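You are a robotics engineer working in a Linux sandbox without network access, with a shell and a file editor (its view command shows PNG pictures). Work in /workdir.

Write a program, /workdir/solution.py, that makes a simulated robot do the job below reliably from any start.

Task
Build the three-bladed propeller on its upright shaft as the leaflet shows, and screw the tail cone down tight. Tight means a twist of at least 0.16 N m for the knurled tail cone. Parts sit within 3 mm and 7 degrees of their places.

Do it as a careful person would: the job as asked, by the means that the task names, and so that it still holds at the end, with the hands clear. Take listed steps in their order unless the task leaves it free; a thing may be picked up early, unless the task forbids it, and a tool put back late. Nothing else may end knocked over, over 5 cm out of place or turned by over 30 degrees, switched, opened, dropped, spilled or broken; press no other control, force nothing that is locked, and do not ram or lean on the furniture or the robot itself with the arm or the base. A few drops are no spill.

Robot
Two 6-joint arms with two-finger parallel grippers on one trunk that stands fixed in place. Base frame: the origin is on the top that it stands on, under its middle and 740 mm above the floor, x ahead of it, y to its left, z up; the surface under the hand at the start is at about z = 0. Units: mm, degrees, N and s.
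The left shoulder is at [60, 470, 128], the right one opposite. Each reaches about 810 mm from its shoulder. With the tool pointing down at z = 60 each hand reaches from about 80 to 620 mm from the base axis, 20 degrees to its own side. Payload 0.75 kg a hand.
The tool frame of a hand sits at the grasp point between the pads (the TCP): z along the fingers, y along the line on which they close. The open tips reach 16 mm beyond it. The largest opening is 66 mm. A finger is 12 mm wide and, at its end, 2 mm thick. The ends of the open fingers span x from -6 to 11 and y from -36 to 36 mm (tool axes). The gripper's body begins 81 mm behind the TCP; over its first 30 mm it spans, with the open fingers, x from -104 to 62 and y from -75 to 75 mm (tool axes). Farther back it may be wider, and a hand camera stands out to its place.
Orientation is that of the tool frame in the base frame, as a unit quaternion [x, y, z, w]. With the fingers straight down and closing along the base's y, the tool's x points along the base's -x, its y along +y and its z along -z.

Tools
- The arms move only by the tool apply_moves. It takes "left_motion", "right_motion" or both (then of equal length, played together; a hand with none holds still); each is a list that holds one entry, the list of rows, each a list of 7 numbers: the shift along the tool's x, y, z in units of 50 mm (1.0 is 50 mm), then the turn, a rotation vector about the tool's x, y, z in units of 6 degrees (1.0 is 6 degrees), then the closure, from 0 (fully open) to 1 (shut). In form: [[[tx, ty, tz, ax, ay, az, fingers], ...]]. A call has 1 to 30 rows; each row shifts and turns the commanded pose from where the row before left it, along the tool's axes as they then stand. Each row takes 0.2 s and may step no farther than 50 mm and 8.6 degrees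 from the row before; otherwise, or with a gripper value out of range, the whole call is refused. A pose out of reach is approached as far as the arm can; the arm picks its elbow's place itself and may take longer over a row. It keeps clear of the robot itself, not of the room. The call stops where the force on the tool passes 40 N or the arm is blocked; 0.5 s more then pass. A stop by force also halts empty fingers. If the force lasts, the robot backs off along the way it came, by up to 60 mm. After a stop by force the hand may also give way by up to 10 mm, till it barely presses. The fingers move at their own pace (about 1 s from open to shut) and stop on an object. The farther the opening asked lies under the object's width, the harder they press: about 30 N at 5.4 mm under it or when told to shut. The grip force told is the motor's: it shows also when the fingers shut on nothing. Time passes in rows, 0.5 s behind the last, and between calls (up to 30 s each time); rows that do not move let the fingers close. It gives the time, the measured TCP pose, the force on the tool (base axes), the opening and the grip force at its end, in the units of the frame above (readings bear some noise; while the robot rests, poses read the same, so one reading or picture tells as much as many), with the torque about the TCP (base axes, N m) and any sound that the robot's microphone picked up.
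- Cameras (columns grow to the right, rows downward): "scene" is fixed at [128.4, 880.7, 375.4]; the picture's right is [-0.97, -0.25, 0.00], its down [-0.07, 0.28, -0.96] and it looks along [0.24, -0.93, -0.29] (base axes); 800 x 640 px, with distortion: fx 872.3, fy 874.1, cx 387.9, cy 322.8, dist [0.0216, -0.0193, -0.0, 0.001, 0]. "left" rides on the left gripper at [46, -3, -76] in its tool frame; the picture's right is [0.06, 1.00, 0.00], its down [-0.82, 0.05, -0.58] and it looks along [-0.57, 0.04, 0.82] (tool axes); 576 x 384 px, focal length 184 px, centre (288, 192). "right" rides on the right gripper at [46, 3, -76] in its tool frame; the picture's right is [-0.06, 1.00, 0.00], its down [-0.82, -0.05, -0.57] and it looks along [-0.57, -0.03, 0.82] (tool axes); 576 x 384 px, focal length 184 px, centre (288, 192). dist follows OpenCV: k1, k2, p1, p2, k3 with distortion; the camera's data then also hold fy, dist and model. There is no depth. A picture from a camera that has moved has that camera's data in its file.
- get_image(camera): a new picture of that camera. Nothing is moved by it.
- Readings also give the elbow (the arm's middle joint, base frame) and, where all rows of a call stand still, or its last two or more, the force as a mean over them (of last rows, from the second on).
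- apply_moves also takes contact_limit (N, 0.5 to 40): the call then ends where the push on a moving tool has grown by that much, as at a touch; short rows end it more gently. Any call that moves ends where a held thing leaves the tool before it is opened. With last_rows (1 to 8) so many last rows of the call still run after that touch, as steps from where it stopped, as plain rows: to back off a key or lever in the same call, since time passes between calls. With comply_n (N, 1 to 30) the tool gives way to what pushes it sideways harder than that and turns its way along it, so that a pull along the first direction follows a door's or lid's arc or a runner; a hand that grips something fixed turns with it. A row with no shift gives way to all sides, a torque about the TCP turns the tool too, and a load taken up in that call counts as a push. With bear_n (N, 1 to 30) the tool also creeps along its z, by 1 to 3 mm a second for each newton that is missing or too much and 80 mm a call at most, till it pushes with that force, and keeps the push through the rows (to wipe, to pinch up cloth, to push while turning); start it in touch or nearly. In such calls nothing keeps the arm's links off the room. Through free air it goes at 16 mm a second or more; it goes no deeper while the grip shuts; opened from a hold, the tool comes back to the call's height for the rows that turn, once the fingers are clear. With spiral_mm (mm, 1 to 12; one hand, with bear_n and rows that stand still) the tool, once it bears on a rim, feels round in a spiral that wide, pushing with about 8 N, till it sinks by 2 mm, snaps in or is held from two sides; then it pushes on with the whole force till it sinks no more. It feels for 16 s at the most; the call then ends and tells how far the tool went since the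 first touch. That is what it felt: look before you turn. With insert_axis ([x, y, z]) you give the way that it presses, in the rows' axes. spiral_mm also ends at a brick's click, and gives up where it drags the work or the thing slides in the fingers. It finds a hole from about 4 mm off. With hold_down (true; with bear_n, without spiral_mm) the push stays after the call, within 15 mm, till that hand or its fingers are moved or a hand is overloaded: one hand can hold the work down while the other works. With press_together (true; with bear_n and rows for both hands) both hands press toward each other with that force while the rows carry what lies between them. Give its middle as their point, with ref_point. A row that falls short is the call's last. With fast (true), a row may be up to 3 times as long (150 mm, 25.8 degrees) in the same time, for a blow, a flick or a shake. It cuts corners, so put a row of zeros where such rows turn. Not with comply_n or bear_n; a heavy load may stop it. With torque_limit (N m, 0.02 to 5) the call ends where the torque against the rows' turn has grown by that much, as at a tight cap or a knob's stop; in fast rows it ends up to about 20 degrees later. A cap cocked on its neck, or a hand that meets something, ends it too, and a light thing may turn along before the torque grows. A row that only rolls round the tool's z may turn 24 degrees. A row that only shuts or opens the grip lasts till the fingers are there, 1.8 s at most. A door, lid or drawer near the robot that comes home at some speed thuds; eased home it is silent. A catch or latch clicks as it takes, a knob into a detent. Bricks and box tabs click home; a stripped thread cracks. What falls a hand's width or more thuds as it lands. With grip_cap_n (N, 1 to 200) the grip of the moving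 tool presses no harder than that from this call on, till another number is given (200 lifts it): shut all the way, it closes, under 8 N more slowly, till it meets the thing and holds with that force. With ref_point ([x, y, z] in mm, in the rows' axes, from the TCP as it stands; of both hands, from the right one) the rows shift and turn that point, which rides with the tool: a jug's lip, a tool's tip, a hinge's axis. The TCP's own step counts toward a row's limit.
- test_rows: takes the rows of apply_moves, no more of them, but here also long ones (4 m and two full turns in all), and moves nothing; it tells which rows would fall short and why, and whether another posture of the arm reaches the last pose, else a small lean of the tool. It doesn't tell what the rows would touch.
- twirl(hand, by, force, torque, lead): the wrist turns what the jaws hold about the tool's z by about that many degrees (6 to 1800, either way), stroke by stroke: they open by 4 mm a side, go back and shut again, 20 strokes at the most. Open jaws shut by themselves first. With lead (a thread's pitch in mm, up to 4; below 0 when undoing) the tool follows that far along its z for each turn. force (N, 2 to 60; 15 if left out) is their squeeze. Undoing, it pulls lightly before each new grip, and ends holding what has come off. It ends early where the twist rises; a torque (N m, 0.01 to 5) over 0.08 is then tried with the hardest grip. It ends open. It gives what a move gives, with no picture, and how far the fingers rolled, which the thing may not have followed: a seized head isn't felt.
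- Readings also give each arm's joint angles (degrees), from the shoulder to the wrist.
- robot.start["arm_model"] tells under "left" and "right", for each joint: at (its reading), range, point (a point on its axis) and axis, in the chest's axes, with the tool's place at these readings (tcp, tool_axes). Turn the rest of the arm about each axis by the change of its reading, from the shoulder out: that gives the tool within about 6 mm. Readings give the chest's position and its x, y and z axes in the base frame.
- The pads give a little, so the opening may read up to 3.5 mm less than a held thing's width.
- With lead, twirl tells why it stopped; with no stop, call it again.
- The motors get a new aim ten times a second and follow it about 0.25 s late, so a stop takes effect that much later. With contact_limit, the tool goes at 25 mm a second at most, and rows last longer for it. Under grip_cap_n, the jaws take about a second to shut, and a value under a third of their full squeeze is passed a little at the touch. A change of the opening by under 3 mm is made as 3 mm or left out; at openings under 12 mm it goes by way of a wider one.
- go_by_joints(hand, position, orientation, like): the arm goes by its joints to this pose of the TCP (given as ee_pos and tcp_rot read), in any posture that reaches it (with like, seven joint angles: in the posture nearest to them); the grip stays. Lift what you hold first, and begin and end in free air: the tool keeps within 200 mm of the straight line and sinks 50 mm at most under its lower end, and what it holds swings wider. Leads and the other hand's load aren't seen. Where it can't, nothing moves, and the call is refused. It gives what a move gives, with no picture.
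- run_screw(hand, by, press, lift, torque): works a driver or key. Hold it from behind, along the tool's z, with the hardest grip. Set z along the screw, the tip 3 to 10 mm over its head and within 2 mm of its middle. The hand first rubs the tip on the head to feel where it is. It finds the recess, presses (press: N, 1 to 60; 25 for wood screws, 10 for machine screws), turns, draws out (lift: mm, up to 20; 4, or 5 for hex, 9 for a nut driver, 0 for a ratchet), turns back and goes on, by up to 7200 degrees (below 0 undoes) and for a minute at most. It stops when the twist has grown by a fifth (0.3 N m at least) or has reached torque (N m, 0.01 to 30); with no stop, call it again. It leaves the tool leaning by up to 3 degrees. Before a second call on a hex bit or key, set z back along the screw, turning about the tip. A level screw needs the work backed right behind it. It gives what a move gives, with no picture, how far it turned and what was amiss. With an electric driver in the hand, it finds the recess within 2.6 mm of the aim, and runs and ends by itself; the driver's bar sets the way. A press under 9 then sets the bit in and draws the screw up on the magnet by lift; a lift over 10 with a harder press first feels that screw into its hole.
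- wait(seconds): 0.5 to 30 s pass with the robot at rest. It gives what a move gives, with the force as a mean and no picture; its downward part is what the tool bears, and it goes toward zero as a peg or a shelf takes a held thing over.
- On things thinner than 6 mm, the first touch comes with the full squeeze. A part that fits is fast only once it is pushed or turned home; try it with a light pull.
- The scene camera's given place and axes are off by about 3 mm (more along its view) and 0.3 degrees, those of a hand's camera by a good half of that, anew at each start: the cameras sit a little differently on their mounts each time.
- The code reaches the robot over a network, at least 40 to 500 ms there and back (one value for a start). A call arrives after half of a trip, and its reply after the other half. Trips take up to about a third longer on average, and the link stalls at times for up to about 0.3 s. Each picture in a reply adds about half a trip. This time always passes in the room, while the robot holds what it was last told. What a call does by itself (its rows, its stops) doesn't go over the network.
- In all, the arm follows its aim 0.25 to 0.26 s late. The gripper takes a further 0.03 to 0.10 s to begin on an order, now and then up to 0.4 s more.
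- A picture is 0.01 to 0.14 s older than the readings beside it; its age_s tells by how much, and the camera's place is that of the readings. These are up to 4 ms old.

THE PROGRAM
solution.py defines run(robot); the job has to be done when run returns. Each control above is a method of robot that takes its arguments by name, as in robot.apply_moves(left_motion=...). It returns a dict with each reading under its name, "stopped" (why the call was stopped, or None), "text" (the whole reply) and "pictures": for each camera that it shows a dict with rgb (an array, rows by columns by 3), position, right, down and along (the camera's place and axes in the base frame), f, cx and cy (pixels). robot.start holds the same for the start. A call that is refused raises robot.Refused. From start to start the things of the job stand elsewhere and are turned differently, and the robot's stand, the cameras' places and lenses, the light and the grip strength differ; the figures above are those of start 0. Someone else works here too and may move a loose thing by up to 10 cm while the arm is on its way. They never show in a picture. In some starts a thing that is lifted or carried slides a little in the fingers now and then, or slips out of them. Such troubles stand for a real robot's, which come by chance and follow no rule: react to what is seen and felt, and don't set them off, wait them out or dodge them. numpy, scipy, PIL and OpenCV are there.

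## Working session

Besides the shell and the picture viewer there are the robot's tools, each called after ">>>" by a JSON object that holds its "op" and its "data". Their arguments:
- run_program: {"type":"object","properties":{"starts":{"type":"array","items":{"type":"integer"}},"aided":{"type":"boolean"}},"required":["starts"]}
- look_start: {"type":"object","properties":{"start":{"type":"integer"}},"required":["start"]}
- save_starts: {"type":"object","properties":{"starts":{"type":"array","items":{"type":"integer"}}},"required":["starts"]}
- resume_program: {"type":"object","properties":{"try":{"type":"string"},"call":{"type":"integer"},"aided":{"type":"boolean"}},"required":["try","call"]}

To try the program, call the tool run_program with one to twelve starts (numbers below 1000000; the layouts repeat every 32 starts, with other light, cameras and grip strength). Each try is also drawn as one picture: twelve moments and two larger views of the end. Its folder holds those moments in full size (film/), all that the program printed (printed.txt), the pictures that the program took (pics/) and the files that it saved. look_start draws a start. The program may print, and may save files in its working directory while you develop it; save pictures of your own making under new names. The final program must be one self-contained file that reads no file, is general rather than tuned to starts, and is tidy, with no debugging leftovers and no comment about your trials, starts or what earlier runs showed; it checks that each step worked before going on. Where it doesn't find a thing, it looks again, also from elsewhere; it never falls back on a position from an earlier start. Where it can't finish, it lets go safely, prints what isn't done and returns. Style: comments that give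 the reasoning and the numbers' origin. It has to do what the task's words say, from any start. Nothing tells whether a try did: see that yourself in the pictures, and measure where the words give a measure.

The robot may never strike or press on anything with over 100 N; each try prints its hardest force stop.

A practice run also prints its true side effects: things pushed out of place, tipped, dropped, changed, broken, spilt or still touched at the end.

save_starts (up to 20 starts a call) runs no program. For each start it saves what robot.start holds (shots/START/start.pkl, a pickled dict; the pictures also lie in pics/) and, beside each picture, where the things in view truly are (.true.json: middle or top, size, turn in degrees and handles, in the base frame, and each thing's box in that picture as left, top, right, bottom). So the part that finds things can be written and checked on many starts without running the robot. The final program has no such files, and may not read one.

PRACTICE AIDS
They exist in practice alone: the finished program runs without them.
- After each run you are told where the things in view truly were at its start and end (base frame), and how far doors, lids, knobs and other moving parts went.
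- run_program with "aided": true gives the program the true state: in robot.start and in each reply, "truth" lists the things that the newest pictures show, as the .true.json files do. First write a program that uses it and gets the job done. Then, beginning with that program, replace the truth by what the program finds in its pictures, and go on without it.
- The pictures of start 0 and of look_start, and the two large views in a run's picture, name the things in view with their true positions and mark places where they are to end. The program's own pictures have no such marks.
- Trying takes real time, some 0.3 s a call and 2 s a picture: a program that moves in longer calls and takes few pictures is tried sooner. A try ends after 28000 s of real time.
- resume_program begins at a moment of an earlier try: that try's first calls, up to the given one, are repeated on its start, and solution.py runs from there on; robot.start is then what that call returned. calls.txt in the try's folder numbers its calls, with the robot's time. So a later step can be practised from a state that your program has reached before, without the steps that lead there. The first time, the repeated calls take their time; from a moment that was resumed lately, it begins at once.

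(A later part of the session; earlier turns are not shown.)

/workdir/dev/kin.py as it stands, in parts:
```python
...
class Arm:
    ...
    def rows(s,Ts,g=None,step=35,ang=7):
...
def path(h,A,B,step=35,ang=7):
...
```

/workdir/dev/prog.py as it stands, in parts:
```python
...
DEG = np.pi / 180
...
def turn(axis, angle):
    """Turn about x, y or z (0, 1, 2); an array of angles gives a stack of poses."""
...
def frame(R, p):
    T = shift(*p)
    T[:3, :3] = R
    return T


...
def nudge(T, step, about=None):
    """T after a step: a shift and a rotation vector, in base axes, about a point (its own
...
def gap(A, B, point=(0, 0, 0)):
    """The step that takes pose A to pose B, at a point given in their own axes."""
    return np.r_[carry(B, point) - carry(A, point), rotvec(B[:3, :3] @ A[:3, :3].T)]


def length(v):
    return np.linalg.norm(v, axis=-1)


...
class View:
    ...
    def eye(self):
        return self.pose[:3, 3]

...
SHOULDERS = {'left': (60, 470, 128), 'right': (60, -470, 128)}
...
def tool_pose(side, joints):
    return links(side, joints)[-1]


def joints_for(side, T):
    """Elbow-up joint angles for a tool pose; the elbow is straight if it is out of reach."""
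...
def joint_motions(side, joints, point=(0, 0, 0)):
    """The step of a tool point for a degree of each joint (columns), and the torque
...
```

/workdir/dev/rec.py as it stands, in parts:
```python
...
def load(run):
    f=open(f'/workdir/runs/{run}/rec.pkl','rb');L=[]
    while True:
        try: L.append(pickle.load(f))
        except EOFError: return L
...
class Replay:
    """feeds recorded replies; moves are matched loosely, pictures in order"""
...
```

View /workdir/pics/v.png

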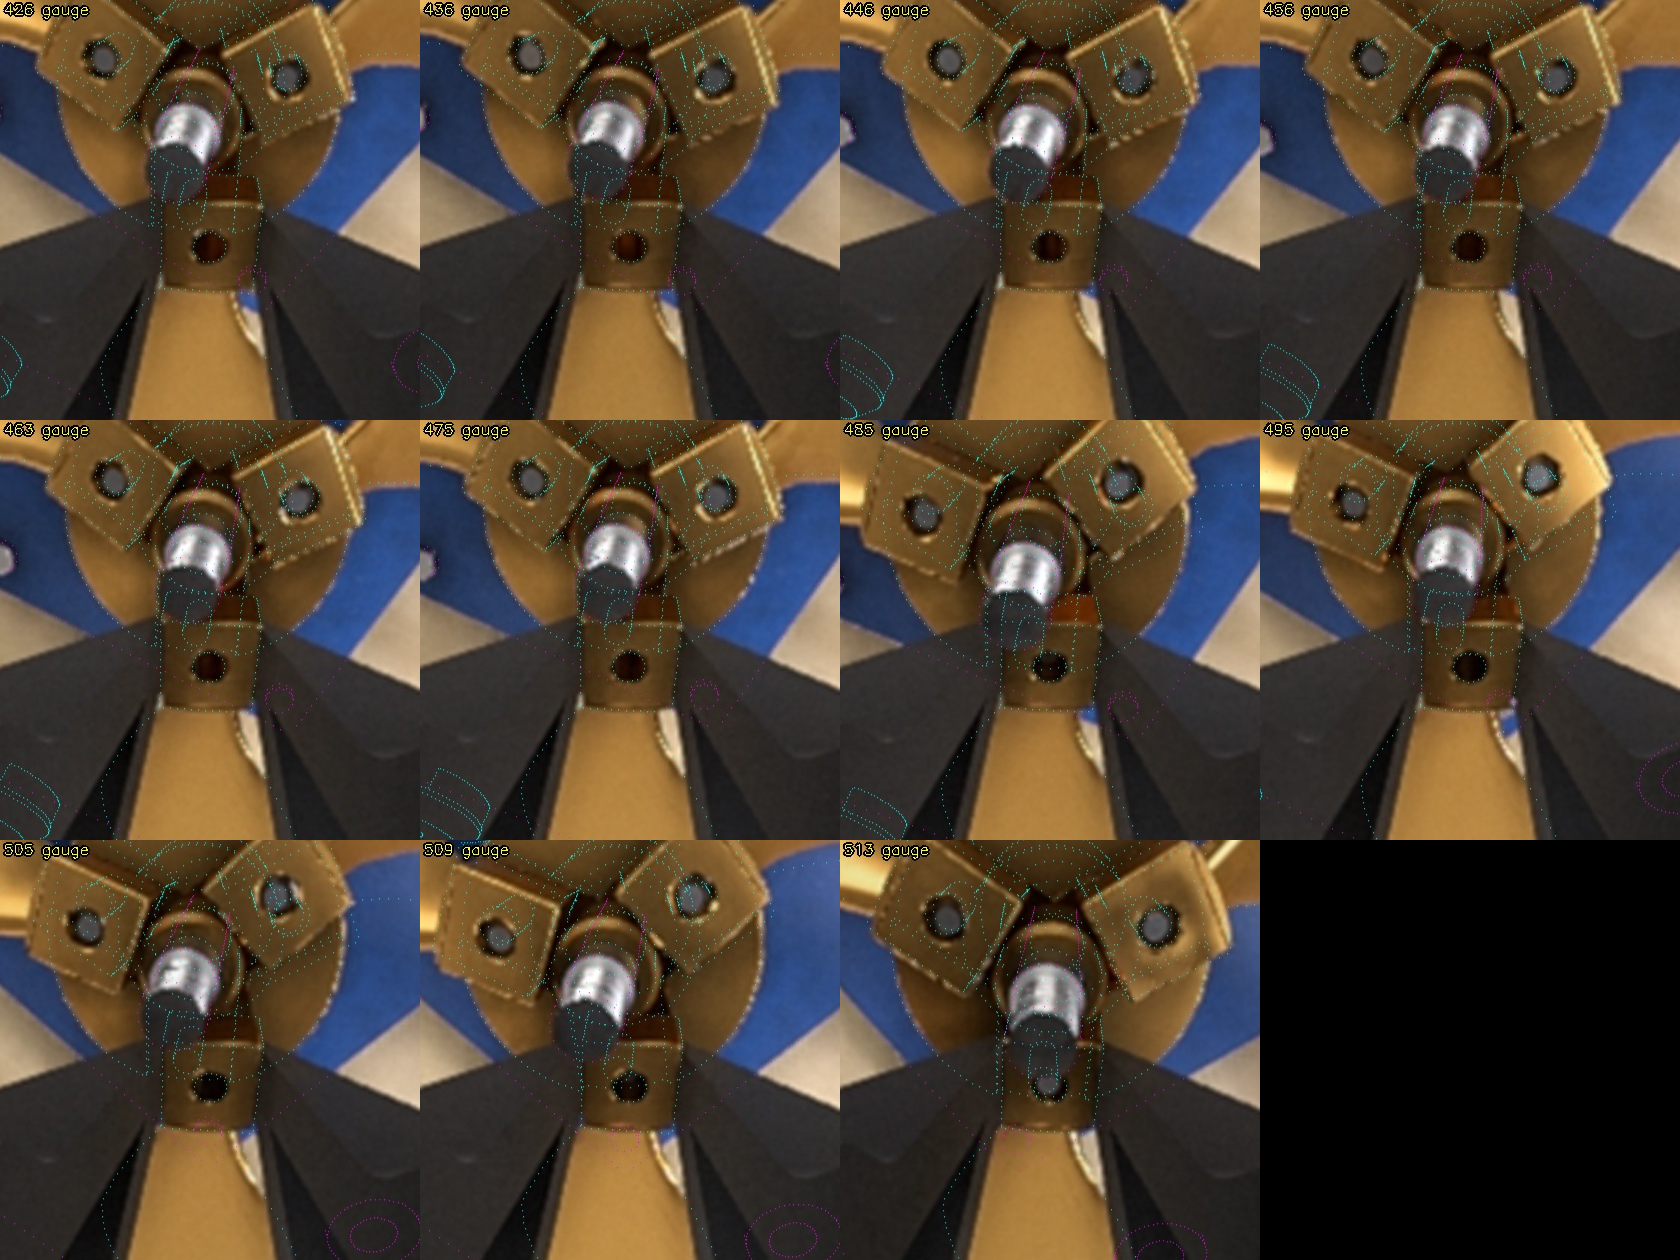

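```bash
cd /workdir/dev && cat calls.py; python calls.py 031_start76 412 427 | cut -c1-250; python - <<'F'
import pickle,sys
sys.path.insert(0,'.')
import rec
R=rec.Replay('031_start76')
print([k for k in R.__dict__])
F
```

```text
import sys,rec,numpy as np
np.set_printoptions(precision=1,suppress=True,linewidth=200)
run,a,b=sys.argv[1],int(sys.argv[2]),int(sys.argv[3]);base=int(sys.argv[4]) if len(sys.argv)>4 else 0
L=rec.load(run)
for n in range(a,b+1):
    name,k,r=L[n-base]
    if name=='get_image': print(n,'img');continue
    s='left' if 'left_motion' in k else 'right';rows=np.array(k[s+'_motion'][0])
    print(n,s[0],len(rows),'d',(rows[:,:6].sum(0)*[50,50,50,6,6,6]),'q',np.array(r[s+'_joint angles'])[[0,1,3,4,5,6]],'p',np.array(r[s+'_ee_pos']),'F',np.array(r[s+'_wrist_force']),'w',r[s+'_grip_width'],r['text'].split('time_s')[0][:150].strip())
412 img
413 l 7 d [  2.2  -6.  -16.3  -0.2  -2.1   0.7] q [ 51.9  18.3  95.8  17.7  74.8 -10. ] p [258.9 121.1  83. ] F [0.8 0.1 0.1] w 15.6 
414 l 17 d [ -99.6 -104.9  -53.7  -13.7  -19.4  -85.8] q [ 60.2  46.4  33.8   0.8 100.4  91.8] p [331.6 -10.2 143.7] F [-7.7 13.  -4.3] w 15.6 
415 img
416 l 9 d [-1.  -0.5 30.6 -0.3  0.6 -0.1] q [60.  45.8 40.7  1.4 94.6 91.4] p [331.4 -10.6 112.6] F [-9.7 16.3 -5.5] w 15.6 
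417 l 5 d [-0.1 -0.1  2.5  0.   0.  -0. ] q [60.  45.7 41.   1.5 94.3 91.4] p [331.7 -10.7 112.6] F [-13.6  21.9  -5.7] w 15.6 
418 l 5 d [ 0.3  0.3  0.   0.6 -0.5 -0. ] q [60.1 44.8 42.6  1.  92.3 91.6] p [333.1 -12.3 112.2] F [ 10.2 -18.2  12.5] w 15.6 
419 l 5 d [ 0.1  0.4  0.1  0.6 -0.2 -0.1] q [60.1 43.8 44.6  1.  90.6 91.9] p [332.8 -11.9 112.3] F [ 0.  -0.4  3.2] w 15.6 
420 l 5 d [-1.1  1.1 -0.   0.6 -0.  -0. ] q [60.2 42.7 46.5  0.8 89.  91.8] p [332.7 -11.3 112.4] F [ 11.8 -18.7  12.4] w 15.6 
421 l 5 d [ 0.   0.2  0.   0.7  0.  -0. ] q [60.2 41.8 48.2  0.8 87.5 91.7] p [332.6 -11.  112.4] F [ 3.9 -7.   6.2] w 15.6 
422 l 5 d [-1.   0.2 -0.   0.7  0.  -0.2] q [60.1 41.2 49.3  0.9 86.6 91.9] p [332.5 -10.8 112.3] F [  9.  -17.3  11.7] w 15.6 
423 l 5 d [-0.   0.1  0.   0.5  0.1 -0. ] q [60.1 40.4 50.8  0.9 85.1 91.7] p [332.6 -10.7 112.1] F [  9.4 -18.1  11.5] w 15.6 
424 l 5 d [-0.   0.2  0.   0.6  0.  -0. ] q [60.1 39.7 52.1  1.  84.2 91.8] p [332.1  -9.4 112.3] F [-4.9  7.6 -1.7] w 15.6 
425 l 5 d [-0.8  0.1 -0.   0.6  0.  -0.1] q [59.9 39.5 52.8  1.  83.4 91.6] p [333.8  -8.9 110.7] F [  9.  -17.   10.2] w 15.6 
426 img
427 l 5 d [-0.4 -1.6 -0.  -4.8  0.4  2.1] q [59.6 44.6 43.3  1.5 92.6 89.5] p [334.5  -8.1 111.4] F [-7.  12.2 -1.6] w 15.6 
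['L', 'start', 'n', 'last', 'wall']
```

```bash
cd /workdir/dev && cat rec.py | head -60; cat > t_elbow.py <<'F'
import sys,rec,glob,numpy as np
from prog import *
np.set_printoptions(precision=1,suppress=True,linewidth=200)
out=[]
for f in sorted(f.split('/')[-1] for r in sys.argv[1:] for f in glob.glob(f'/workdir/runs/{r}_start*')):
    L=rec.load(f)
    for n,(name,k,r) in enumerate(L):
        if name!='apply_moves':continue
        s='left' if 'left_motion' in k else 'right'
        q=np.array(r[s+'_joint angles'])[[0,1,3,4,5,6]]
        t=r['text'].split('time_s')[0].strip()
        if q[2]<38 or (t and 'stopped' not in t): out.append((q[2],f,n,s,q,np.array(r[s+'_ee_pos']),t[:200]))
out.sort(key=lambda o:o[0])
print(len(out))
seen=set()
for o in out:
    if (o[1],o[2]//15) in seen: continue
    seen.add((o[1],o[2]//15));print(*o[1:])
    if len(seen)>45:break
F
python t_elbow.py 028 029 031
```

```text
import pickle,cv2,numpy as np,time
def pack(r):
    r=dict(r)
    if 'pictures' in r: r['pictures']={k:{**p,'rgb':cv2.imencode('.png',p['rgb'])[1]} for k,p in r['pictures'].items()}
    return r
def unpack(r):
    r=dict(r)
    if 'pictures' in r: r['pictures']={k:{**p,'rgb':cv2.imdecode(p['rgb'],1)} for k,p in r['pictures'].items()}
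    return r
class Rec:
    def __init__(s,robot):
        s.robot=robot;s.start=robot.start;s.Refused=robot.Refused;s.f=open('rec.pkl','wb');s.n=0;s.last=robot.start;s.wall=0;pickle.dump(('start',{},pack(robot.start)),s.f)
    def __getattr__(s,name):
        def call(**kw):
            t=time.time();r=getattr(s.robot,name)(**kw);s.wall+=time.time()-t;s.n+=1;s.last=r;pickle.dump((name,kw,pack(r)),s.f);s.f.flush();return r
        return call
def load(run):
    f=open(f'/workdir/runs/{run}/rec.pkl','rb');L=[]
    while True:
        try: L.append(pickle.load(f))
        except EOFError: return L
class End(BaseException): pass
class Replay:
    """feeds recorded replies; moves are matched loosely, pictures in order"""
    class Refused(Exception): pass
    def __init__(s,run,n=0): s.L=load(run);s.start=unpack(s.L[0][2]);s.n=n;s.last=s.start;s.wall=0
    def __getattr__(s,name):
        def call(**kw):
            if s.n+1>=len(s.L): raise End()
            if name=='get_image':
                while s.L[s.n+1][0]!=name:
                    s.n+=1
                    if s.n+1>=len(s.L): raise End()
            elif s.L[s.n+1][0]=='get_image':
                return [r for k,_,r in s.L[:s.n+1] if k!='get_image'][-1]
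            s.n+=1;s.last=unpack(s.L[s.n][2]);return s.last
        return call
216
031_start70 451 left [  50.8   65.8   12.7  -12.3   96.7 -132.8] [476.7  25.7  61.7] 
029_start32 381 right [  67.8   56.4   14.2  -10.1   95.5 -145.7] [323.7  84.1 153.2] 
031_start70 437 left [  50.5   63.7   14.7  -10.6   95.8 -134.1] [475.5  23.8  72. ] 
028_start23 278 right [ 66.6  54.   20.   -5.7 107.6 -88.1] [299.8  36.5 140.6] 
031_start69 286 right [  53.5   50.5   24.    -1.5  105.  -127.4] [397.1 -22.9 153.8] 
031_start65 293 right [ 64.   49.9  25.5  -0.8 103.6  99.9] [308.5  33.8 152. ] 
031_start65 249 right [62.1 51.  25.9 -1.5 98.  36.4] [336.7  40.5 140. ] 
031_start76 607 right [ 65.8  63.1  25.9 -23.   59.4 -89.7] [407.9 140.1  59.3] 
029_start59 475 left [  45.7   53.3   26.2    8.   103.6 -127.6] [431.6  50.3 116.1] 
031_start73 210 left [ 44.9  54.   26.2 -10.8  93.  -27.2] [509.3  75.6 112.4] 
029_start44 523 right [ 69.   64.6  26.4 -37.3  60.5 -80.6] [406.1 138.9  57.4] 
029_start62 271 right [  67.1   50.4   26.7  -10.6   90.3 -148.1] [329.1  72.4 148.3] 
029_start44 598 right [82.3 57.3 26.9  2.  95.9 51.6] [131.6 108.4  70.2] 
031_start70 282 right [ 62.2  49.5  27.3   2.9  94.9 146.2] [325.   54.1 148.2] 
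028_start16 305 right [  68.1   50.2   27.9  -12.2   87.4 -144. ] [327.5  80.9 147.2] 
028_start20 166 right [ 65.2  47.9  28.7   3.4 104.2 128.8] [281.   35.2 155.2] 
028_start21 366 left [ 52.4  56.5  29.   -0.3  96.7 122.3] [411.2  15.8  67.6] 
031_start70 300 right [ 62.7  51.7  29.3   2.1  92.3 150. ] [324.4  59.4 115.3] 
028_start15 476 right [  52.3   48.2   29.6    2.8  101.6 -125.1] [393.7 -22.3 147.6] 
031_start68 664 right [ 71.3  55.7  29.7  -1.7  96.5 135.3] [250.   71.5  72.4] 
029_start33 265 right [ 63.   48.5  29.8   4.7 100.7 -85. ] [300.8  37.1 144.2] 
028_start17 269 right [ 63.3  47.2  29.9   3.8  99.2 -89.2] [302.   41.5 156.4] 
029_start39 383 left [ 45.9  59.2  30.2 -39.1 117.1 117.5] [487.4 189.5  94.4] 
031_start70 297 right [ 62.7  51.3  30.3   2.5  91.8 149.6] [323.2  59.4 114.4] 
028_start18 171 right [49.5 56.7 30.4  1.5 81.7  5.4] [459.5   6.8  61.5] 
029_start59 239 right [  68.3   48.7   30.4  -13.5   86.1 -146.4] [328.3  79.1 150.4] 
031_start71 363 left [ 46.1  59.2  30.4 -39.6 116.4 118.4] [489.  188.2  93.8] 
031_start76 594 right [ 65.9  62.9  30.4 -24.1  55.1 -87.9] [406.2 141.4  39. ] 
028_start14 274 right [  68.4   49.    30.8  -12.6   84.9 -145.1] [325.8  83.7 145.1] 
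029_start33 743 right [  62.    47.3   30.9    5.3  101.8 -112.5] [304.2  27.7 150.7] 
028_start14 134 left [ 50.9  56.4  31.    1.5  79.2 -13.8] [452.7 -21.5  64.3] 
028_start21 434 right [80.4 51.9 31.6  1.  95.9 21.3] [151.8  95.8 100.1] 
031_start73 274 left [ 60.1  54.   31.6   5.7  86.7 150.2] [343.5 -62.9  81.6] 
029_start44 507 right [ 48.3  56.7  32.9  18.7  50.  -40.4] [497.6  95.  101.6] 
031_start66 478 right [82.4 49.5 33.2 -3.9 96.2 19.5] [148.1  91.3 116.4] 
029_start34 157 left [69.1 46.  33.4  1.4 89.8 -1.4] [265.3 -82.5 152.2] 
029_start63 368 right [82.2 49.5 33.5 -4.3 96.7 21. ] [151.2  88.5 114.6] 
031_start66 363 left [ 68.9  46.3  33.6   2.2  89.8 -12.1] [264.8 -82.2 148.7] 
031_start67 412 right [ 70.9  47.   33.8 -14.9  98.6 -93.1] [290.4  39.9 143.7] 
031_start76 414 left [ 60.2  46.4  33.8   0.8 100.4  91.8] [331.6 -10.2 143.7] 
029_start34 423 right [82.3 49.  34.  -4.1 95.5 19.7] [149.9  91.5 117.3] 
029_start62 214 left [ 61.8  51.8  34.5   0.3  87.7 150.8] [339.2 -52.7  87.2] 
029_start59 301 left [  73.    55.9   34.6  -23.2   77.1 -146.5] [ 316.2 -104.8   64.9] 
029_start59 253 right [  67.5   50.    34.7  -12.2   81.3 -144.6] [333.9  81.7 112.9] 
031_start74 225 right [ 61.   45.   34.7   7.9  91.3 148.7] [317.1  50.9 157. ] 
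031_start67 122 left [ 63.9  47.8  35.2 -10.9 107.3 -41.2] [322.6  15.2 128.5] 
```

```bash
cd /workdir/dev && cat > t_short.py <<'F'
import sys,rec,glob,numpy as np,pickle
from prog import *
np.set_printoptions(precision=1,suppress=True,linewidth=200)
out=[]
for f in sorted(f.split('/')[-1] for r in sys.argv[1:] for f in glob.glob(f'/workdir/runs/{r}_start*')):
    L=rec.load(f)
    rd=lambda r,s:frame(Rotation.from_quat(r[s+'_tcp_rot']).as_matrix(),r[s+'_ee_pos'])
    aim={s:rd(L[0][2],s) for s in SHOULDERS}
    for n,(name,k,r) in enumerate(L):
        if name!='apply_moves':continue
        s='left' if 'left_motion' in k else 'right';rows=np.array(k[s+'_motion'][0])[:,:6]*[50,50,50,6,6,6]
        a0=aim[s]
        for row in rows: aim[s]=aim[s]@nudge(np.eye(4),row)
        read=rd(r,s);F=np.array(r[s+'_wrist_force']);T=np.array(r[s+'_torque'])
        if r['stopped'] or 'bear_n' in k: aim[s]=read;continue
        q=joints_for(s,read);short=gap(read,aim[s]);W=turn(2,-q[0])[:3,:3]
        M=joint_motions(s,q)[0]
        tau=M[:3].T@F/DEG/1000+M[3:].T@T
        if len(rows)<30 or np.abs(rows[-1]).max()<5:
            out.append((f,n,s,length(gap(a0,aim[s])[:3]),q,np.r_[W@short[:3],W@short[3:]],W@F,tau,joints_for(s,aim[s])-q))
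            if length(F)<14 and (length(short[:2])>8 or abs(short[2])>19 or length(short[3:])>3) and length(gap(a0,aim[s])[:3])>3: aim[s]=read
pickle.dump(out,open('/tmp/short.pkl','wb'))
F
python t_short.py 028 029 031; python - <<'F'
import pickle,numpy as np
np.set_printoptions(precision=1,suppress=True,linewidth=200)
out=pickle.load(open('/tmp/short.pkl','rb'))
tr=[o for o in out if o[3]>60]
print(len(tr))
for i,name in ((5,'short'),(6,'F'),(7,'tau'),(8,'dq')):
    print(name);print(np.percentile([o[i] for o in tr],[0,.2,1,5,50,95,99,99.8,100],axis=0))
for o in tr:
    if abs(o[5][0])>4.5 or abs(o[5][1])>4.5: print(o[0],o[1],o[2],o[4],o[5],o[6],o[7])
F
```

```text
3416
short
[[ -8.6  -8.1 -14.6  -1.8  -1.7  -1.9]
 [ -4.4  -3.8 -11.5  -1.3  -1.3  -1.7]
 [ -3.5  -3.1  -7.1  -1.1  -1.1  -1.4]
 [ -2.3  -2.   -4.2  -0.8  -0.7  -0.3]
 [  0.4   0.1  -0.2  -0.1  -0.   -0. ]
 [  3.    2.4   5.8   0.7   0.7   0.3]
 [  4.6   4.    9.2   1.    1.    0.5]
 [  9.    5.3  11.8   1.3   1.4   0.6]
 [ 11.6   7.4  17.6   2.3   1.9   0.7]]
F
[[-30.5  -2.4 -10.8]
 [-27.   -1.9 -10. ]
 [-24.4  -1.6  -9. ]
 [-21.   -1.1  -7. ]
 [ -2.3  -0.   -0.2]
 [  9.2   1.1   4.5]
 [ 13.6   1.5   5.8]
 [ 16.5   1.8   6.6]
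 [ 19.3   2.5   7.8]]
tau
[[-2.4 -3.  -4.7 -1.1 -3.7 -0.1]
 [-1.7 -2.6 -4.5 -0.7 -3.1 -0.1]
 [-1.1 -2.2 -3.8 -0.4 -2.4 -0.1]
 [-0.7 -1.4 -2.9 -0.3 -1.6 -0.1]
 [ 0.   0.1  0.6 -0.   0.4 -0. ]
 [ 0.6  2.6  5.5  0.3  4.   0. ]
 [ 1.2  3.4  6.2  0.4  4.7  0.1]
 [ 1.8  4.   6.6  0.6  5.1  0.1]
 [ 3.4  5.2  7.5  0.9  6.   0.1]]
dq
[[-1.7 -6.5 -6.  -1.8 -6.5 -1.7]
 [-1.  -1.8 -2.5 -1.3 -1.5 -1.3]
 [-0.7 -1.3 -1.8 -1.2 -1.1 -0.9]
 [-0.4 -0.9 -1.  -0.8 -0.7 -0.5]
 [ 0.   0.1 -0.1 -0.1 -0.   0.1]
 [ 0.5  0.9  0.9  0.7  0.7  0.8]
 [ 0.8  1.4  1.6  1.1  1.   1.4]
 [ 1.1  1.9  2.5  1.4  1.2  1.9]
 [ 1.3  3.3 12.5  2.3  3.   2.4]]
028_start13 345 right [ 9.7  4.5 82.7  1.5 91.5  9.6] [ 5.1 -0.3 -2.5 -1.8  0.6  0.1] [2.3 0.2 1.7] [ 0.1 -0.3 -0.8 -0.  -0.4  0. ]
028_start13 589 left [-9.2  3.5 85.4 -0.9 91.2 -9.9] [11.2 -2.7 -0.9  0.7 -0.1 -1.6] [-6.5  0.2 -3.8] [ 0.1  0.5  2.2  0.1  1.1 -0. ]
028_start14 167 left [-78.9  23.3  91.8   9.8  44.3 -21.5] [-0.8 -6.  -6.5 -0.9  0.7 -0.1] [-14.2   0.9  -2.8] [ 0.7  2.   5.1 -0.1  2.5 -0. ]
028_start14 633 left [-9.   4.2 84.7 -1.2 91.1 -9.5] [ 8.7 -2.1  0.5  0.9  0.1 -1.2] [-5.9 -0.7 -3.4] [-0.3  0.5  1.9 -0.1  1.  -0. ]
028_start16 422 left [ -74.    -0.   121.9   -1.2   58.7 -104. ] [-4.8 -0.6  1.  -0.4  0.7 -0.3] [-2.8 -0.   2.3] [-0.  -0.5  0.5 -0.   0.6 -0. ]
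028_start16 546 left [-8.9  3.7 85.2 -1.  91.  -9.9] [ 9.8 -2.9 -0.7  0.8  0.  -1.7] [-6.9 -0.2 -4. ] [-0.1  0.5  2.2  0.   1.   0. ]
028_start17 537 left [-8.9  3.6 84.5 -1.5 91.1 -9.3] [ 8.6 -2.7 -0.   1.1  0.4 -1.2] [ 1.5 -0.1  1. ] [-0.1 -0.4 -0.7  0.  -0.4  0.1]
028_start20 17 right [49.8 32.8 47.8 -7.9 93.1 48.7] [ 0.1  5.2 -0.5 -0.1 -0.2 -0.2] [-15.9  -0.4  -7.6] [-0.5  2.6  4.5  0.2  3.1 -0.1]
028_start20 182 right [ 9.9  5.1 84.3  0.5 91.  10.1] [ 5.1 -0.4  4.7 -0.8 -0.2  0.2] [-10.8   0.7  -6.1] [0.2 1.1 3.8 0.  2.  0. ]
028_start20 383 left [ -52.7   27.    85.2   10.3   72.5 -119.3] [ 1.2  5.1  0.5  0.2  0.1 -0. ] [ 3.2 -0.1  1.5] [-0.1 -0.6 -1.1  0.  -0.3 -0. ]
028_start20 439 left [ -25.9   22.7  100.8  -41.5   34.2 -114.2] [ 3.7  5.   2.8  0.6 -0.4  0.1] [-10.1  -0.5  -1. ] [-0.8  1.   3.4  0.4  1.4 -0. ]
028_start22 474 left [-83.8  14.7 101.4  -4.6  61.9  75.6] [-5.  -1.2 -1.3 -0.   0.8 -0.2] [-2.8 -0.8  1. ] [-0.4 -0.5  0.4 -0.1  0.3  0. ]
028_start22 613 left [-8.9  3.6 85.5 -1.1 91.2 -9.9] [11.6 -2.7 -0.9  0.9  0.1 -1.7] [-6.4  0.2 -2.2] [0.1 0.1 1.8 0.1 1.2 0. ]
028_start23 306 left [-16.6   7.7 109.4  -2.7  53.9 -17.6] [-0.   4.6 -2.3  0.7 -0.1 -0.1] [ 4.4 -0.4  2.4] [-0.1 -0.9 -2.  -0.1 -0.7 -0. ]
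028_start23 558 left [-9.2  3.9 84.9 -1.1 91.  -9.5] [ 7.9 -1.9  0.8  1.1  0.2 -1.3] [ 8.1 -0.4  5.7] [-0.1 -1.1 -3.  -0.  -1.3 -0. ]
029_start32 702 left [-9.1  4.6 84.1 -1.2 91.3 -9.1] [ 7.  -2.1 -1.1  1.2  0.2 -0.8] [-2.9 -0.5 -0.6] [-0.2 -0.2  0.6 -0.2  0.4 -0. ]
029_start33 373 left [-41.   27.2  56.3   1.5  94.9 -41. ] [ 4.6 -0.2 -3.6  0.2  0.4 -0.3] [-21.    0.3  -8.3] [ 0.2  2.2  5.7 -0.   3.9  0. ]
029_start33 539 left [-9.5  5.8 83.  -0.7 91.7 -9.8] [ 5.3 -2.1  0.9  0.4  0.1 -0.3] [-9.9  0.5 -5.6] [ 0.2  1.   3.4  0.2  1.7 -0. ]
029_start33 624 left [ -9.7   5.6  83.   -0.1  91.9 -10. ] [ 5.3 -2.8  0.5  0.3  0.2 -0.6] [-8.9 -0.4 -4.3] [-0.2  0.6  2.8  0.   1.6  0. ]
029_start33 712 left [-9.3  5.6 83.3 -0.7 91.5 -9.6] [ 4.5 -1.   1.3  0.4  0.1 -0.5] [-2.1 -0.3  0.5] [-0.1 -0.1  0.5  0.   0.7 -0. ]
029_start34 144 left [-56.4  10.9 107.    5.2  51.  -30.5] [ 5.5 -0.5 -2.3 -0.5 -0.   0. ] [-12.7   1.5  -2. ] [ 0.8  1.1  4.5  0.1  2.2 -0. ]
029_start34 394 left [-48.1  26.9  84.2 -26.9  92.5 -44.9] [ 4.6  0.3  1.9 -0.7 -0.2  0. ] [-0.6 -0.2 -0.3] [-0.2  0.2  0.3 -0.   0.2  0. ]
029_start39 281 left [-37.7  32.6  74.1   3.   62.1 -29.9] [ 4.6  0.1  4.9 -0.  -0.5 -0.2] [-6.3  0.5  0.5] [0.3 0.1 1.6 0.2 1.2 0. ]
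029_start39 387 left [ -48.    39.9   73.1   34.    99.7 -133.8] [ 5.2  0.3  2.8  0.1 -0.3 -0.2] [-10.9   1.3   1.1] [ 1.7  0.1  2.4 -0.1  1.8  0. ]
029_start39 542 left [-9.2  4.9 83.9 -1.2 91.3 -9.7] [ 5.2 -1.   0.1  0.9 -0.  -1.2] [6.7 0.8 4.5] [ 0.3 -0.8 -2.4  0.2 -1.1 -0. ]
029_start56 182 left [-58.7  35.   52.   -1.1  94.4  -3.8] [-5.2 -1.2  8.8 -0.4 -0.9 -0. ] [ 9.4 -0.2  2.1] [-0.1 -1.  -2.5 -0.1 -2.  -0. ]
029_start56 240 right [ 8.8  5.3 83.1  1.2 91.1  8.8] [ 2.9  4.9 -0.4 -0.9  0.3  0.1] [3.7 0.1 3.6] [ 0.1 -0.7 -1.5  0.1 -0.4 -0. ]
029_start56 283 left [-73.   29.9  80.4  -8.8  54.8 -29.3] [-1.4 -8.1  0.7 -0.7  0.   0. ] [5.6 0.7 3.7] [ 0.5 -2.  -2.6 -0.1 -0.9 -0. ]
029_start56 285 left [-70.2  43.4  53.9  -9.4  68.6 -27.9] [ 1.2  6.1  4.4  0.3 -0.4  0. ] [ 5.5 -0.3  3.7] [-0.  -2.2 -2.3 -0.1 -1.   0. ]
029_start56 328 left [-58.8  11.4  87.2  -1.2  82.2 -93.7] [ 2.1  6.1  3.7  0.5 -0.2 -0. ] [-3.9 -0.2 -1.7] [-0.1  0.4  1.3 -0.1  0.6 -0. ]
029_start56 330 left [-58.8  34.2  52.   -1.1  94.8 -93.9] [ 0.7  5.8  2.8  0.4 -0.2 -0.1] [ 1.8 -1.   2.9] [-0.5 -1.2 -0.9 -0.3 -0.1 -0. ]
029_start56 333 left [-39.5  15.8 100.1  -2.9  65.2 -57.2] [ 2.4  7.4  5.4  0.5 -0.5 -0. ] [6.4 0.4 1.2] [ 0.2 -0.7 -2.2 -0.  -1.1 -0. ]
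029_start56 335 left [-20.9  11.9 104.2  -3.3  65.5 -38.5] [ 4.9  4.1  5.2  0.7 -0.7  0.1] [ 2.  -0.1  1.6] [-0.  -0.5 -0.8 -0.1 -0.1  0. ]
029_start56 579 left [ -9.3   3.8  84.7  -1.1  91.7 -10.3] [10.6 -0.1 -3.   0.8 -0.1 -1.7] [ 4.8 -0.1  4. ] [ 0.  -0.8 -1.9  0.  -0.7 -0.1]
029_start59 649 right [56.7 25.3 59.7 -0.5 95.2 56.7] [ 4.6 -2.5 -5.7 -0.2  0.2 -0.2] [-14.8   1.2  -7.7] [0.5 2.3 4.5 0.3 2.6 0. ]
029_start59 796 left [-9.2  4.5 84.8 -0.8 91.5 -9.6] [ 9.5 -2.6  1.4  0.9 -0.5 -1.4] [-4.1 -0.5 -4.7] [-0.2  1.1  2.  -0.1  0.6 -0. ]
029_start62 536 right [ 9.7  5.7 83.   0.3 92.  10. ] [ 4.7 -0.1  1.4 -0.9 -0.   0.7] [-1.8 -1.2 -0.6] [-0.4  0.2  0.6 -0.2  0.5 -0. ]
029_start62 661 left [-9.   4.1 85.  -1.2 91.1 -9.7] [ 8.9 -2.8  1.1  1.2  0.  -1.6] [-3.   0.2 -1.9] [ 0.1  0.1  0.8  0.1  0.3 -0. ]
031_start64 634 left [ -9.6   4.   85.   -0.7  91.2 -10.1] [ 9.5 -0.5  0.6  0.7 -0.1 -1.5] [ 3.  -0.6  3.8] [-0.2 -0.8 -1.4 -0.1 -0.2 -0. ]
031_start67 758 left [-9.3  4.7 84.1 -1.2 91.  -9.9] [ 6.6 -1.1  1.3  1.1  0.2 -1.1] [ 6.3 -0.3  6. ] [-0.1 -1.4 -2.7 -0.1 -1.  -0. ]
031_start68 652 left [-48.2  19.7  72.9 -21.1 105.6 -50.7] [-5.  -1.2  1.9 -0.4 -0.1 -0.1] [4.4 0.7 1.4] [ 0.5 -0.1 -1.1  0.  -0.6  0. ]
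031_start69 618 right [ 9.5  7.5 80.8  1.3 92.   9. ] [-8.6 -1.2  3.3 -1.5 -0.2 -1.5] [-4.3  0.2 -3.4] [ 0.1  0.7  1.6 -0.   0.6  0. ]
031_start70 489 left [-58.2  22.4  71.7   3.6  84.7  63.3] [ 4.6  0.4 -4.4 -0.4  0.6  0.6] [-12.8   0.4  -4.4] [ 0.3  1.4  3.9 -0.   2.3 -0. ]
031_start70 649 right [40.7 27.3 56.1 -1.6 95.1 40.7] [ 3.   5.8 -2.3 -0.6  0.1  0.2] [-17.8   0.5  -6.6] [ 0.2  1.7  4.7  0.1  3.4 -0. ]
031_start70 651 right [46.  19.6 69.   5.5 97.2 46.6] [ 2.4  5.8 -0.7 -0.7 -0.1  0.3] [-5.5 -1.2 -2.2] [-0.5  0.4  1.5 -0.2  0.9  0. ]
031_start70 659 right [ 9.6  6.  81.6  0.5 92.   9.9] [-1.   4.8 -1.5 -1.1  0.3  0.2] [-1.4 -0.7  1.6] [-0.2 -0.7 -0.2 -0.2  0.3 -0. ]
031_start70 711 right [ 58.8  17.9  74.2  20.9 100.7  60. ] [ 1.7  4.5 -3.6 -0.1  0.6 -0.1] [-4.5 -0.4 -0.5] [ 0.1 -0.1  1.  -0.   0.9 -0. ]
031_start70 866 left [ -9.1   3.7  85.1  -1.2  90.8 -10.3] [ 9.3 -0.9  0.2  0.8  0.2 -1.8] [-3.6 -0.7 -2.4] [-0.3  0.3  1.2 -0.1  0.5 -0. ]
031_start71 396 left [-80.7  19.5  88.1   0.5  72.9 -41.3] [ 4.6 -1.5 -1.6 -0.3 -0.4 -0.1] [-10.    0.8  -1.2] [0.4 0.8 3.2 0.1 2.  0. ]
031_start71 512 left [-9.2  4.1 84.6 -0.9 91.2 -9.5] [ 8.8 -2.1 -1.3  0.9  0.1 -1.3] [1.2 0.8 2.7] [ 0.3 -0.8 -1.   0.1 -0.2  0. ]
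031_start73 535 left [-23.1   7.  118.4 -40.6  33.2 -73.6] [-0.7  6.7 -2.   0.6  0.1  0.4] [6.3 0.6 1.9] [ 0.5 -0.8 -2.4 -0.2 -0.8  0. ]
031_start73 537 left [-21.9  20.9  99.1 -36.5  38.4 -78.1] [-0.7  5.2 -2.7  0.6 -0.2  0.2] [-10.2  -1.3  -0.9] [-1.2  0.8  3.3  0.3  1.6 -0. ]
031_start73 737 left [-9.1  5.  84.1 -1.1 91.2 -9.2] [ 5.4 -2.6  2.8  0.8 -0.2 -0.8] [-3.7  0.9 -3.5] [ 0.4  0.7  1.5  0.2  0.5 -0. ]
031_start74 585 left [-9.   4.4 84.6 -1.3 90.9 -9.5] [ 6.9 -2.1  2.2  1.1  0.1 -1.3] [8.2 0.1 6.5] [ 0.  -1.3 -3.2 -0.  -1.3  0. ]
031_start76 198 left [-50.5  31.7  49.8   7.9  92.2 -49.9] [ 4.7  0.6 -1.8  0.2  0.3  0.1] [-20.1   0.8  -8.1] [ 0.9  2.6  5.4 -0.1  3.9  0. ]
031_start76 204 left [-37.4   9.6  87.3 -17.4 105.4 -38.6] [ 4.9  0.1 -2.2  0.3  0.9  0.2] [-0.8 -0.1  0.6] [-0.1 -0.2  0.  -0.2  0.2  0. ]
031_start76 248 left [-41.3  27.1  57.2   2.   94.7 -41.3] [ 6.2  1.  -1.1 -0.2  0.2  0.4] [-17.5   0.7  -5.7] [ 0.5  1.3  4.4  0.2  3.3 -0. ]
031_start76 252 left [-48.6  19.6  74.1 -20.8 105.6 -50.6] [ 4.8  1.4  3.1 -0.2 -0.   0.6] [ 0.4 -0.1 -0.5] [-0.   0.2  0.1 -0.  -0.1  0. ]
031_start76 397 right [ 9.7  4.6 83.4  0.5 91.3 10. ] [ 5.1  0.2  1.7 -0.5 -0.5  0.4] [-11.5  -1.   -6.6] [-0.3  1.   3.8 -0.2  2.  -0. ]
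031_start76 414 left [-60.2  46.3  33.9  -0.8 100.4 -91.8] [ 5.3  1.9 -1.1 -0.5  0.3  0.3] [-15.1  -0.2  -4.3] [-0.2  2.3  3.7  0.1  3.2  0. ]
031_start76 520 left [-70.5  35.   54.7  17.8  84.8 -72.3] [ 4.9  3.1 -2.4 -0.7  0.1  0.3] [-8.6 -1.1 -0.5] [-0.   0.3  2.  -0.2  1.9  0. ]
```

```bash
cd /workdir/dev && python - <<'F'
import pickle,numpy as np
from prog import *
np.set_printoptions(precision=1,suppress=True,linewidth=200)
out=pickle.load(open('/tmp/short.pkl','rb'))
for run,side in (('031_start76','left'),('029_start56','left')):
  print(run)
  for o in out:
    if o[0]==run and o[2]==side and o[3]>40 and o[1]<450:
        W=turn(2,o[4][0])[:3,:3];print(o[1],o[4],tool_pose(side,o[4])[:3,3].round(),W@o[5][:3],W@o[5][3:])
F
```

```text
031_start76
2 [-31.3   4.4  90.4   4.8  76.4 -31.9] [420. 270. 201.] [-0.5  0.  -0.8] [ 0.6 -0.   0.2]
4 [-50.4  32.9  47.5   7.8  93.4 -49.7] [419.  79. 201.] [ 0.3  0.8 -1.4] [ 0.  -0.1 -0.1]
6 [-56.2  26.1  58.9   0.3  95.2 -56.4] [330.  68. 198.] [-0.2  1.6  2. ] [-0.1 -0.  -0.1]
8 [-57.9  26.2  60.3 -16.7 103.9 -60.7] [251.  60. 201.] [-1.4  0.6 -0.4] [-0.4  0.5 -0.2]
10 [-37.5   9.5  87.3 -17.6 104.9 -38.4] [289. 221. 202.] [-0.5 -0.2 -2.2] [0.6 0.4 0.1]
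12 [-32.    2.8  91.9  -3.1  89.3 -31.9] [359. 270. 201.] [ 0.3 -0.3 -2.5] [0.6 0.2 0. ]
14 [-9.3  6.3 82.2 -0.8 92.  -9.7] [445. 404. 228.] [-1.  -2.4 -0. ] [ 0.9 -0.2 -0.3]
29 [-40.2   0.1 123.1   1.1  46.  -10.7] [328. 247.  67.] [-2.3  1.5 -3.5] [0.7 0.2 0.1]
31 [-38.5  10.4 105.8   0.3  53.4  -8.9] [388. 211.  84.] [ 0.1  0.8 -3.4] [ 0.6 -0.   0.1]
44 [-63.   35.7  50.1   1.8  83.9 -14. ] [319. -25. 163.] [ 0.8 -1.  -2.1] [-0.3  0.   0.1]
62 [-62.6  38.4  63.8   1.2  68.  -14.5] [321. -26.  67.] [ 0.8 -1.  -2.8] [-0.1  0.2  0.2]
68 [-62.6  29.9  63.9   1.2  67.4 -14.5] [323. -30. 150.] [1.3 0.2 3.4] [-0.3  0.1  0.3]
70 [-62.7  10.7  97.8   0.3  50.7  -4.7] [276.  53. 130.] [ 1.  -2.5 -0.7] [0.1 0.5 0. ]
72 [-62.2  22.9  73.9  -0.2  63.1  -3.5] [310.  -6. 158.] [ 0.7 -2.2 -2.1] [-0.   0.4  0. ]
75 [-36.1   4.3 113.7  -4.3  68.3 -16. ] [314. 267.  84.] [ 0.4 -0.  -3.2] [ 0.8  0.4 -0.1]
77 [-50.7  12.2 104.8  -5.6  69.3 -29.7] [279. 175.  75.] [ 0.1 -0.6 -1.5] [0.4 0.  0.2]
90 [-64.   35.6  54.2   4.5  80.4 -25.3] [318. -24. 142.] [ 0.4 -2.5 -1.7] [-0.2  0.2  0.2]
111 [-63.8  29.6  64.8   4.8  67.6 -26.6] [322. -27. 147.] [ 0.4 -1.2  2.2] [-0.2 -0.   0.3]
113 [-57.   14.8  85.2   8.9  62.2 -31.6] [351.  73. 163.] [ 1.  -2.1 -1.8] [0.1 0.2 0.1]
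115 [-67.4  26.3  68.6  12.   69.5 -41.4] [303. -13. 156.] [ 0.3 -3.  -2.7] [-0.1  0.3  0.1]
118 [-42.9  24.7  84.4   4.5  61.1 -32.5] [434. 142.  82.] [ 3.2 -0.8 -3.1] [ 0.4 -0.   0.2]
120 [-52.3  37.2  64.3   6.1  70.  -41.5] [414.  45.  75.] [ 0.7 -1.3 -3.1] [ 0.1 -0.2  0.2]
134 [-61.9  35.1  52.3  -1.2  82.   -2.7] [319. -24. 157.] [ 2.6 -2.9  0.6] [-0.1  0.   0.3]
151 [-61.6  31.3  61.5  -2.   71.5  -2.4] [320. -26. 147.] [ 1.3 -1.8  2.1] [-0.4  0.   0.3]
153 [-63.   11.4  97.1   0.2  51.3  -4.9] [274.  50. 128.] [ 2.9 -1.2 -1.8] [0.2 0.2 0.1]
155 [-62.4  22.7  74.2  -0.4  62.8  -3.5] [308.  -7. 159.] [ 4.3 -2.1 -4. ] [0.3 0.1 0.3]
157 [-8.8  5.9 82.5 -1.3 91.6 -8.9] [445. 406. 229.] [ 1.8 -3.5  0.9] [1.1 0.  0.1]
196 [-31.7   4.   90.9   5.3  76.1 -32.5] [419. 270. 201.] [ 2.7 -2.3 -0.7] [0.7 0.3 0.1]
198 [-50.5  31.7  49.8   7.9  92.2 -49.9] [416.  81. 200.] [ 3.5 -3.2 -1.8] [0.4 0.1 0.1]
200 [-56.6  25.4  60.    0.4  94.7 -56.4] [326.  69. 198.] [ 3.8 -1.3  0.6] [0.3 0.1 0.3]
202 [-58.2  25.5  61.7 -16.7 103.4 -60.4] [247.  62. 200.] [ 3.9 -2.4 -2.4] [0.4 0.6 0.3]
204 [-37.4   9.6  87.3 -17.4 105.4 -38.6] [288. 223. 201.] [ 3.9 -2.9 -2.2] [0.8 0.5 0.2]
206 [-31.9   2.9  91.9  -3.   89.3 -31.9] [360. 271. 200.] [ 2.3 -2.3 -1.6] [0.8 0.6 0.2]
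208 [-9.3  6.2 82.7 -0.6 91.9 -9.3] [443. 405. 226.] [ 2.8 -3.9  2.4] [ 0.8 -0.1  0.4]
246 [-19.2   6.8  86.7   0.7  84.6 -19.1] [439. 340. 201.] [ 1.9 -2.8 -1.8] [0.7 0.5 0.4]
248 [-41.3  27.1  57.2   2.   94.7 -41.3] [434. 150. 198.] [ 5.3 -3.3 -1.1] [0.  0.3 0.4]
250 [-46.9  19.9  69.2  -5.2  97.  -47.3] [346. 139. 197.] [ 4.  -1.3  0.9] [0.1 0.2 0.4]
252 [-48.6  19.6  74.1 -20.8 105.6 -50.6] [267. 132. 195.] [ 4.2 -2.7  3.1] [-0.1  0.1  0.6]
254 [-25.7  10.4  89.5 -16.  112.6 -27.5] [310. 293. 200.] [ 2.3 -3.4  0.4] [0.6 0.7 0.5]
256 [-19.    5.5  89.7  -4.9  97.  -19.2] [380. 342. 200.] [ 1.5 -3.3 -0.5] [0.9 0.8 0.5]
258 [ -9.5   5.9  82.7  -0.6  92.1 -10. ] [442. 404. 228.] [ 3.3 -4.7  0.1] [0.7 0.2 0.2]
399 [-39.   27.4  86.5 -13.5  80.7  22.2] [355. 172.  57.] [ 3.  -1.4 -2.7] [0.5 0.5 0.3]
401 [-50.7  22.3  91.1 -15.9  78.6  11.2] [276. 122.  76.] [ 1.1 -3.4  1.3] [0.2 0.6 0.1]
414 [-60.2  46.3  33.9  -0.8 100.4 -91.8] [332. -10. 144.] [ 4.3 -3.7 -1.1] [-0.   0.6  0.3]
029_start56
2 [-31.2   4.4  90.5   5.   76.7 -32. ] [420. 272. 200.] [ 0.1 -1.9 -0.3] [ 0.2 -0.2  0. ]
4 [-50.5  33.5  46.8   8.   93.3 -49.6] [421.  77. 199.] [-1.3  2.3  0.7] [-0.2  0.   0. ]
6 [-56.4  26.7  58.4   0.4  95.5 -56.4] [329.  67. 195.] [-0.1  2.1  4.2] [-0.6 -0.2  0.1]
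8 [-57.6  26.3  60.8 -17.2 103.3 -60.4] [252.  60. 198.] [-2.6  1.   4.2] [-0.4 -0.1 -0.2]
10 [-37.8   9.9  87.  -17.4 104.9 -39.1] [289. 219. 201.] [-1.1  1.3  1.2] [-0.   0.  -0.1]
12 [-32.1   2.2  92.6  -2.8  89.  -31.8] [357. 273. 202.] [ 1.4 -1.8 -0.1] [0.2 0.2 0. ]
14 [ -9.8   6.   82.   -0.5  92.2 -10. ] [444. 402. 231.] [ 0.4 -0.9 -0.6] [ 0.5 -0.2 -0.2]
29 [-43.   13.7  99.3  -0.3  68.6   0.4] [352. 197.  88.] [ 1.9 -0.6  1.4] [-0.   0.1 -0.1]
31 [-56.2  14.6  99.   -0.4  68.1 -12.6] [283. 135.  84.] [-2.  -3.9  0.8] [-0.1  0.3  0.1]
44 [-58.7  34.6  51.2  -1.2  94.8 -13.5] [325.  27. 163.] [-1.3 -0.3  0.5] [-0.3  0.1 -0. ]
58 [-58.4  38.   64.   -1.6  80.3 -13.4] [326.  26.  66.] [-1.8 -0.5 -4.5] [-0.4  0.2  0. ]
62 [-58.6  29.3  64.3  -1.5  79.5 -13.6] [328.  22. 143.] [-1.  -0.2  7.7] [-0.9 -0.  -0. ]
64 [-69.7  36.2  47.5  -0.9  96.9 -14.8] [238. -20. 168.] [-2.   0.4  0.2] [-0.1  0.6 -0.2]
66 [-58.6  34.3  53.3  -1.1  93.9  -3.7] [324.  30. 155.] [-2.1 -0.   8.2] [-0.8 -0.1 -0.1]
69 [-65.9  -2.6 121.3  -1.   60.  -12. ] [185. 182.  87.] [ 0.8  0.1 -1.6] [ 0.2  0.6 -0.2]
71 [-47.3  -0.9 120.8  -2.   59.2   7.2] [271. 232.  79.] [ 1.   0.7 -2.8] [ 0.3  0.4 -0.2]
87 [-58.9  36.2  52.1  -1.   94.9   6.4] [322.  28. 144.] [ 0.7 -0.2  0.9] [-0.3  0.2  0. ]
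120 [-57.9  23.9  72.1  -3.4  71.6   8. ] [325.  26. 153.] [-1.4  0.7  5. ] [-0.5  0.1 -0.2]
122 [-69.8  36.3  46.9  -0.7  97.7 -14.4] [238. -19. 170.] [-1.7  0.6  1.3] [-0.6  0.6  0.1]
124 [-59.   34.4  52.8  -1.1  94.3  -3.8] [321.  28. 157.] [0.3 2.7 8.8] [-1.  -0.1  0. ]
127 [-58.4  19.8  90.2  -0.9  70.1 -13.9] [288.  95.  87.] [-0.6 -1.1  3.3] [-0.4  0.1  0.2]
129 [-45.3  20.1  90.9  -1.2  69.3  -0.9] [365. 156.  82.] [-2.7  1.   2.8] [-0.4 -0.2  0.2]
143 [-59.   33.9  53.9  -0.6  93.   -3.4] [323.  29. 156.] [-1.5  0.8  3.1] [-0.4  0.1  0.1]
178 [-58.4  26.7  67.   -1.2  77.1  -3.4] [328.  26. 153.] [-2.9  0.7  6.9] [-0.8  0.  -0. ]
180 [-69.7  36.4  46.4  -1.   97.8 -14.6] [237. -20. 172.] [-2.   1.7  1.2] [-0.4  0.4  0. ]
182 [-58.7  35.   52.   -1.1  94.4  -3.8] [324.  27. 155.] [-3.7  3.8  8.8] [-1.  -0.1 -0. ]
184 [-9.7  5.5 82.7 -1.1 91.2 -9.7] [444. 401. 230.] [-3.1  0.5  1.3] [ 0.6 -0.1 -0. ]
242 [-50.4  40.1  57.8  -1.8  73.4  27.8] [416.  30.  81.] [-2.4 -0.9  2.8] [-0.3  0.2 -0.2]
255 [-62.9  20.3  77.3   7.4  71.7 -36.6] [307.  41. 154.] [-1.9  1.  -0. ] [-0.4  0.4  0.1]
276 [-62.7  17.8  83.6   8.1  62.8 -39.3] [310.  40. 146.] [-3.2  0.2  6.3] [-0.7  0.1 -0. ]
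278 [-63.3  18.5  78.2  -1.2  84.  -38.2] [257.  69. 159.] [-2.9 -0.   0.2] [-0.1  0.3  0. ]
280 [-58.7  32.9  54.5  -1.2  93.6 -33.7] [321.  33. 162.] [-1.6 -2.8  1.2] [-0.1  0.3 -0.1]
283 [-73.   29.9  80.4  -8.8  54.8 -29.3] [192. -48.  63.] [-8.1 -1.1  0.7] [-0.2  0.7  0. ]
285 [-70.2  43.4  53.9  -9.4  68.6 -27.9] [ 233. -101.   75.] [6.1 0.9 4.4] [-0.3 -0.4  0. ]
301 [-60.5  31.2  60.8   8.7  87.  -93.2] [338.  41. 146.] [ 2.9 -0.3 13.3] [-0.9 -1.  -0.1]
326 [-60.8  27.4  67.6   9.7  78.1 -93.4] [339.  37. 145.] [4.  0.5 8.1] [-0.5 -0.6 -0.1]
328 [-58.8  11.4  87.2  -1.2  82.2 -93.7] [269. 116. 165.] [6.3 1.4 3.7] [ 0.1 -0.5 -0. ]
330 [-58.8  34.2  52.   -1.1  94.8 -93.9] [323.  29. 162.] [5.4 2.4 2.8] [ 0.1 -0.4 -0.1]
333 [-39.5  15.8 100.1  -2.9  65.2 -57.2] [367. 205.  70.] [6.5 4.2 5.4] [ 0.  -0.7 -0. ]
335 [-20.9  11.9 104.2  -3.3  65.5 -38.5] [415. 323.  78.] [6.1 2.  5.2] [ 0.4 -0.9  0.1]
337 [-38.7  39.   58.1  -2.1  83.8 -57.5] [469. 133.  88.] [ 3.3 -0.5  3.4] [-0.  -0.8  0.1]
339 [-31.5  23.8  86.9  -2.6  70.4 -49.8] [441. 226.  73.] [4.8 0.8 8. ] [ 0.1 -0.9 -0. ]
352 [-59.   33.   54.5  -1.   92.4  27.7] [322.  28. 161.] [ 1.5  0.1 -4.6] [0.  0.8 0.3]
382 [-58.6  30.   61.9  -1.8  84.   25.5] [324.  27. 149.] [-0.9 -0.2 -1.4] [-0.4  0.7  0.2]
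384 [-69.4  22.9  70.2  -0.9  87.7  15.7] [222.  31. 165.] [ 1.6 -0.1 -1.4] [-0.1  1.1  0.2]
386 [-58.6  32.8  53.9  -1.2  93.9  26.6] [322.  32. 166.] [ 1.8 -0.9 -8.9] [0.2 1.2 0.3]
392 [ -19.5   17.1  101.4  -39.2   43.4 -134.5] [489. 226.  91.] [-2.6  2.9 -8.1] [0.7 0.7 0.5]
394 [ -38.8    6.6  110.1  -27.8   34.9 -160. ] [387. 138. 121.] [-2.6  0.4 -9.1] [0.6 1.  0.5]
396 [ -30.6   17.2  104.7  -37.5   34.8 -144. ] [448. 160.  75.] [ -3.6   2.4 -11. ] [0.8 0.8 0.5]
424 [ -79.3   12.9  122.8   66.4   59.1 -131. ] [281. 149.  71.] [-3.  -0.3 -6.7] [0.4 1.  0. ]
431 [ -78.9    7.1  123.5   70.3   56.5 -136.9] [285. 136. 109.] [-3.   0.1 -7.3] [0.7 1.2 0. ]
434 [ -46.3   26.2   81.2   -2.3   73.2 -130.3] [379. 125.  81.] [-2.2  0.8 -9. ] [0.5 0.8 0.4]
436 [ -67.2    2.4  116.6   -1.    61.4 -152. ] [186. 162.  80.] [-4.6 -0.3 -5. ] [0.5 1.3 0.4]
438 [ -48.7   20.6   84.    -1.7   76.8 -133.4] [351. 130. 113.] [-3.1  1.1 -5.8] [0.4 1.  0.5]
440 [ -55.2   14.   102.2   -1.7   65.1 -139.5] [281. 143.  73.] [-2.3  1.5 -4.5] [0.4 0.9 0.7]
```

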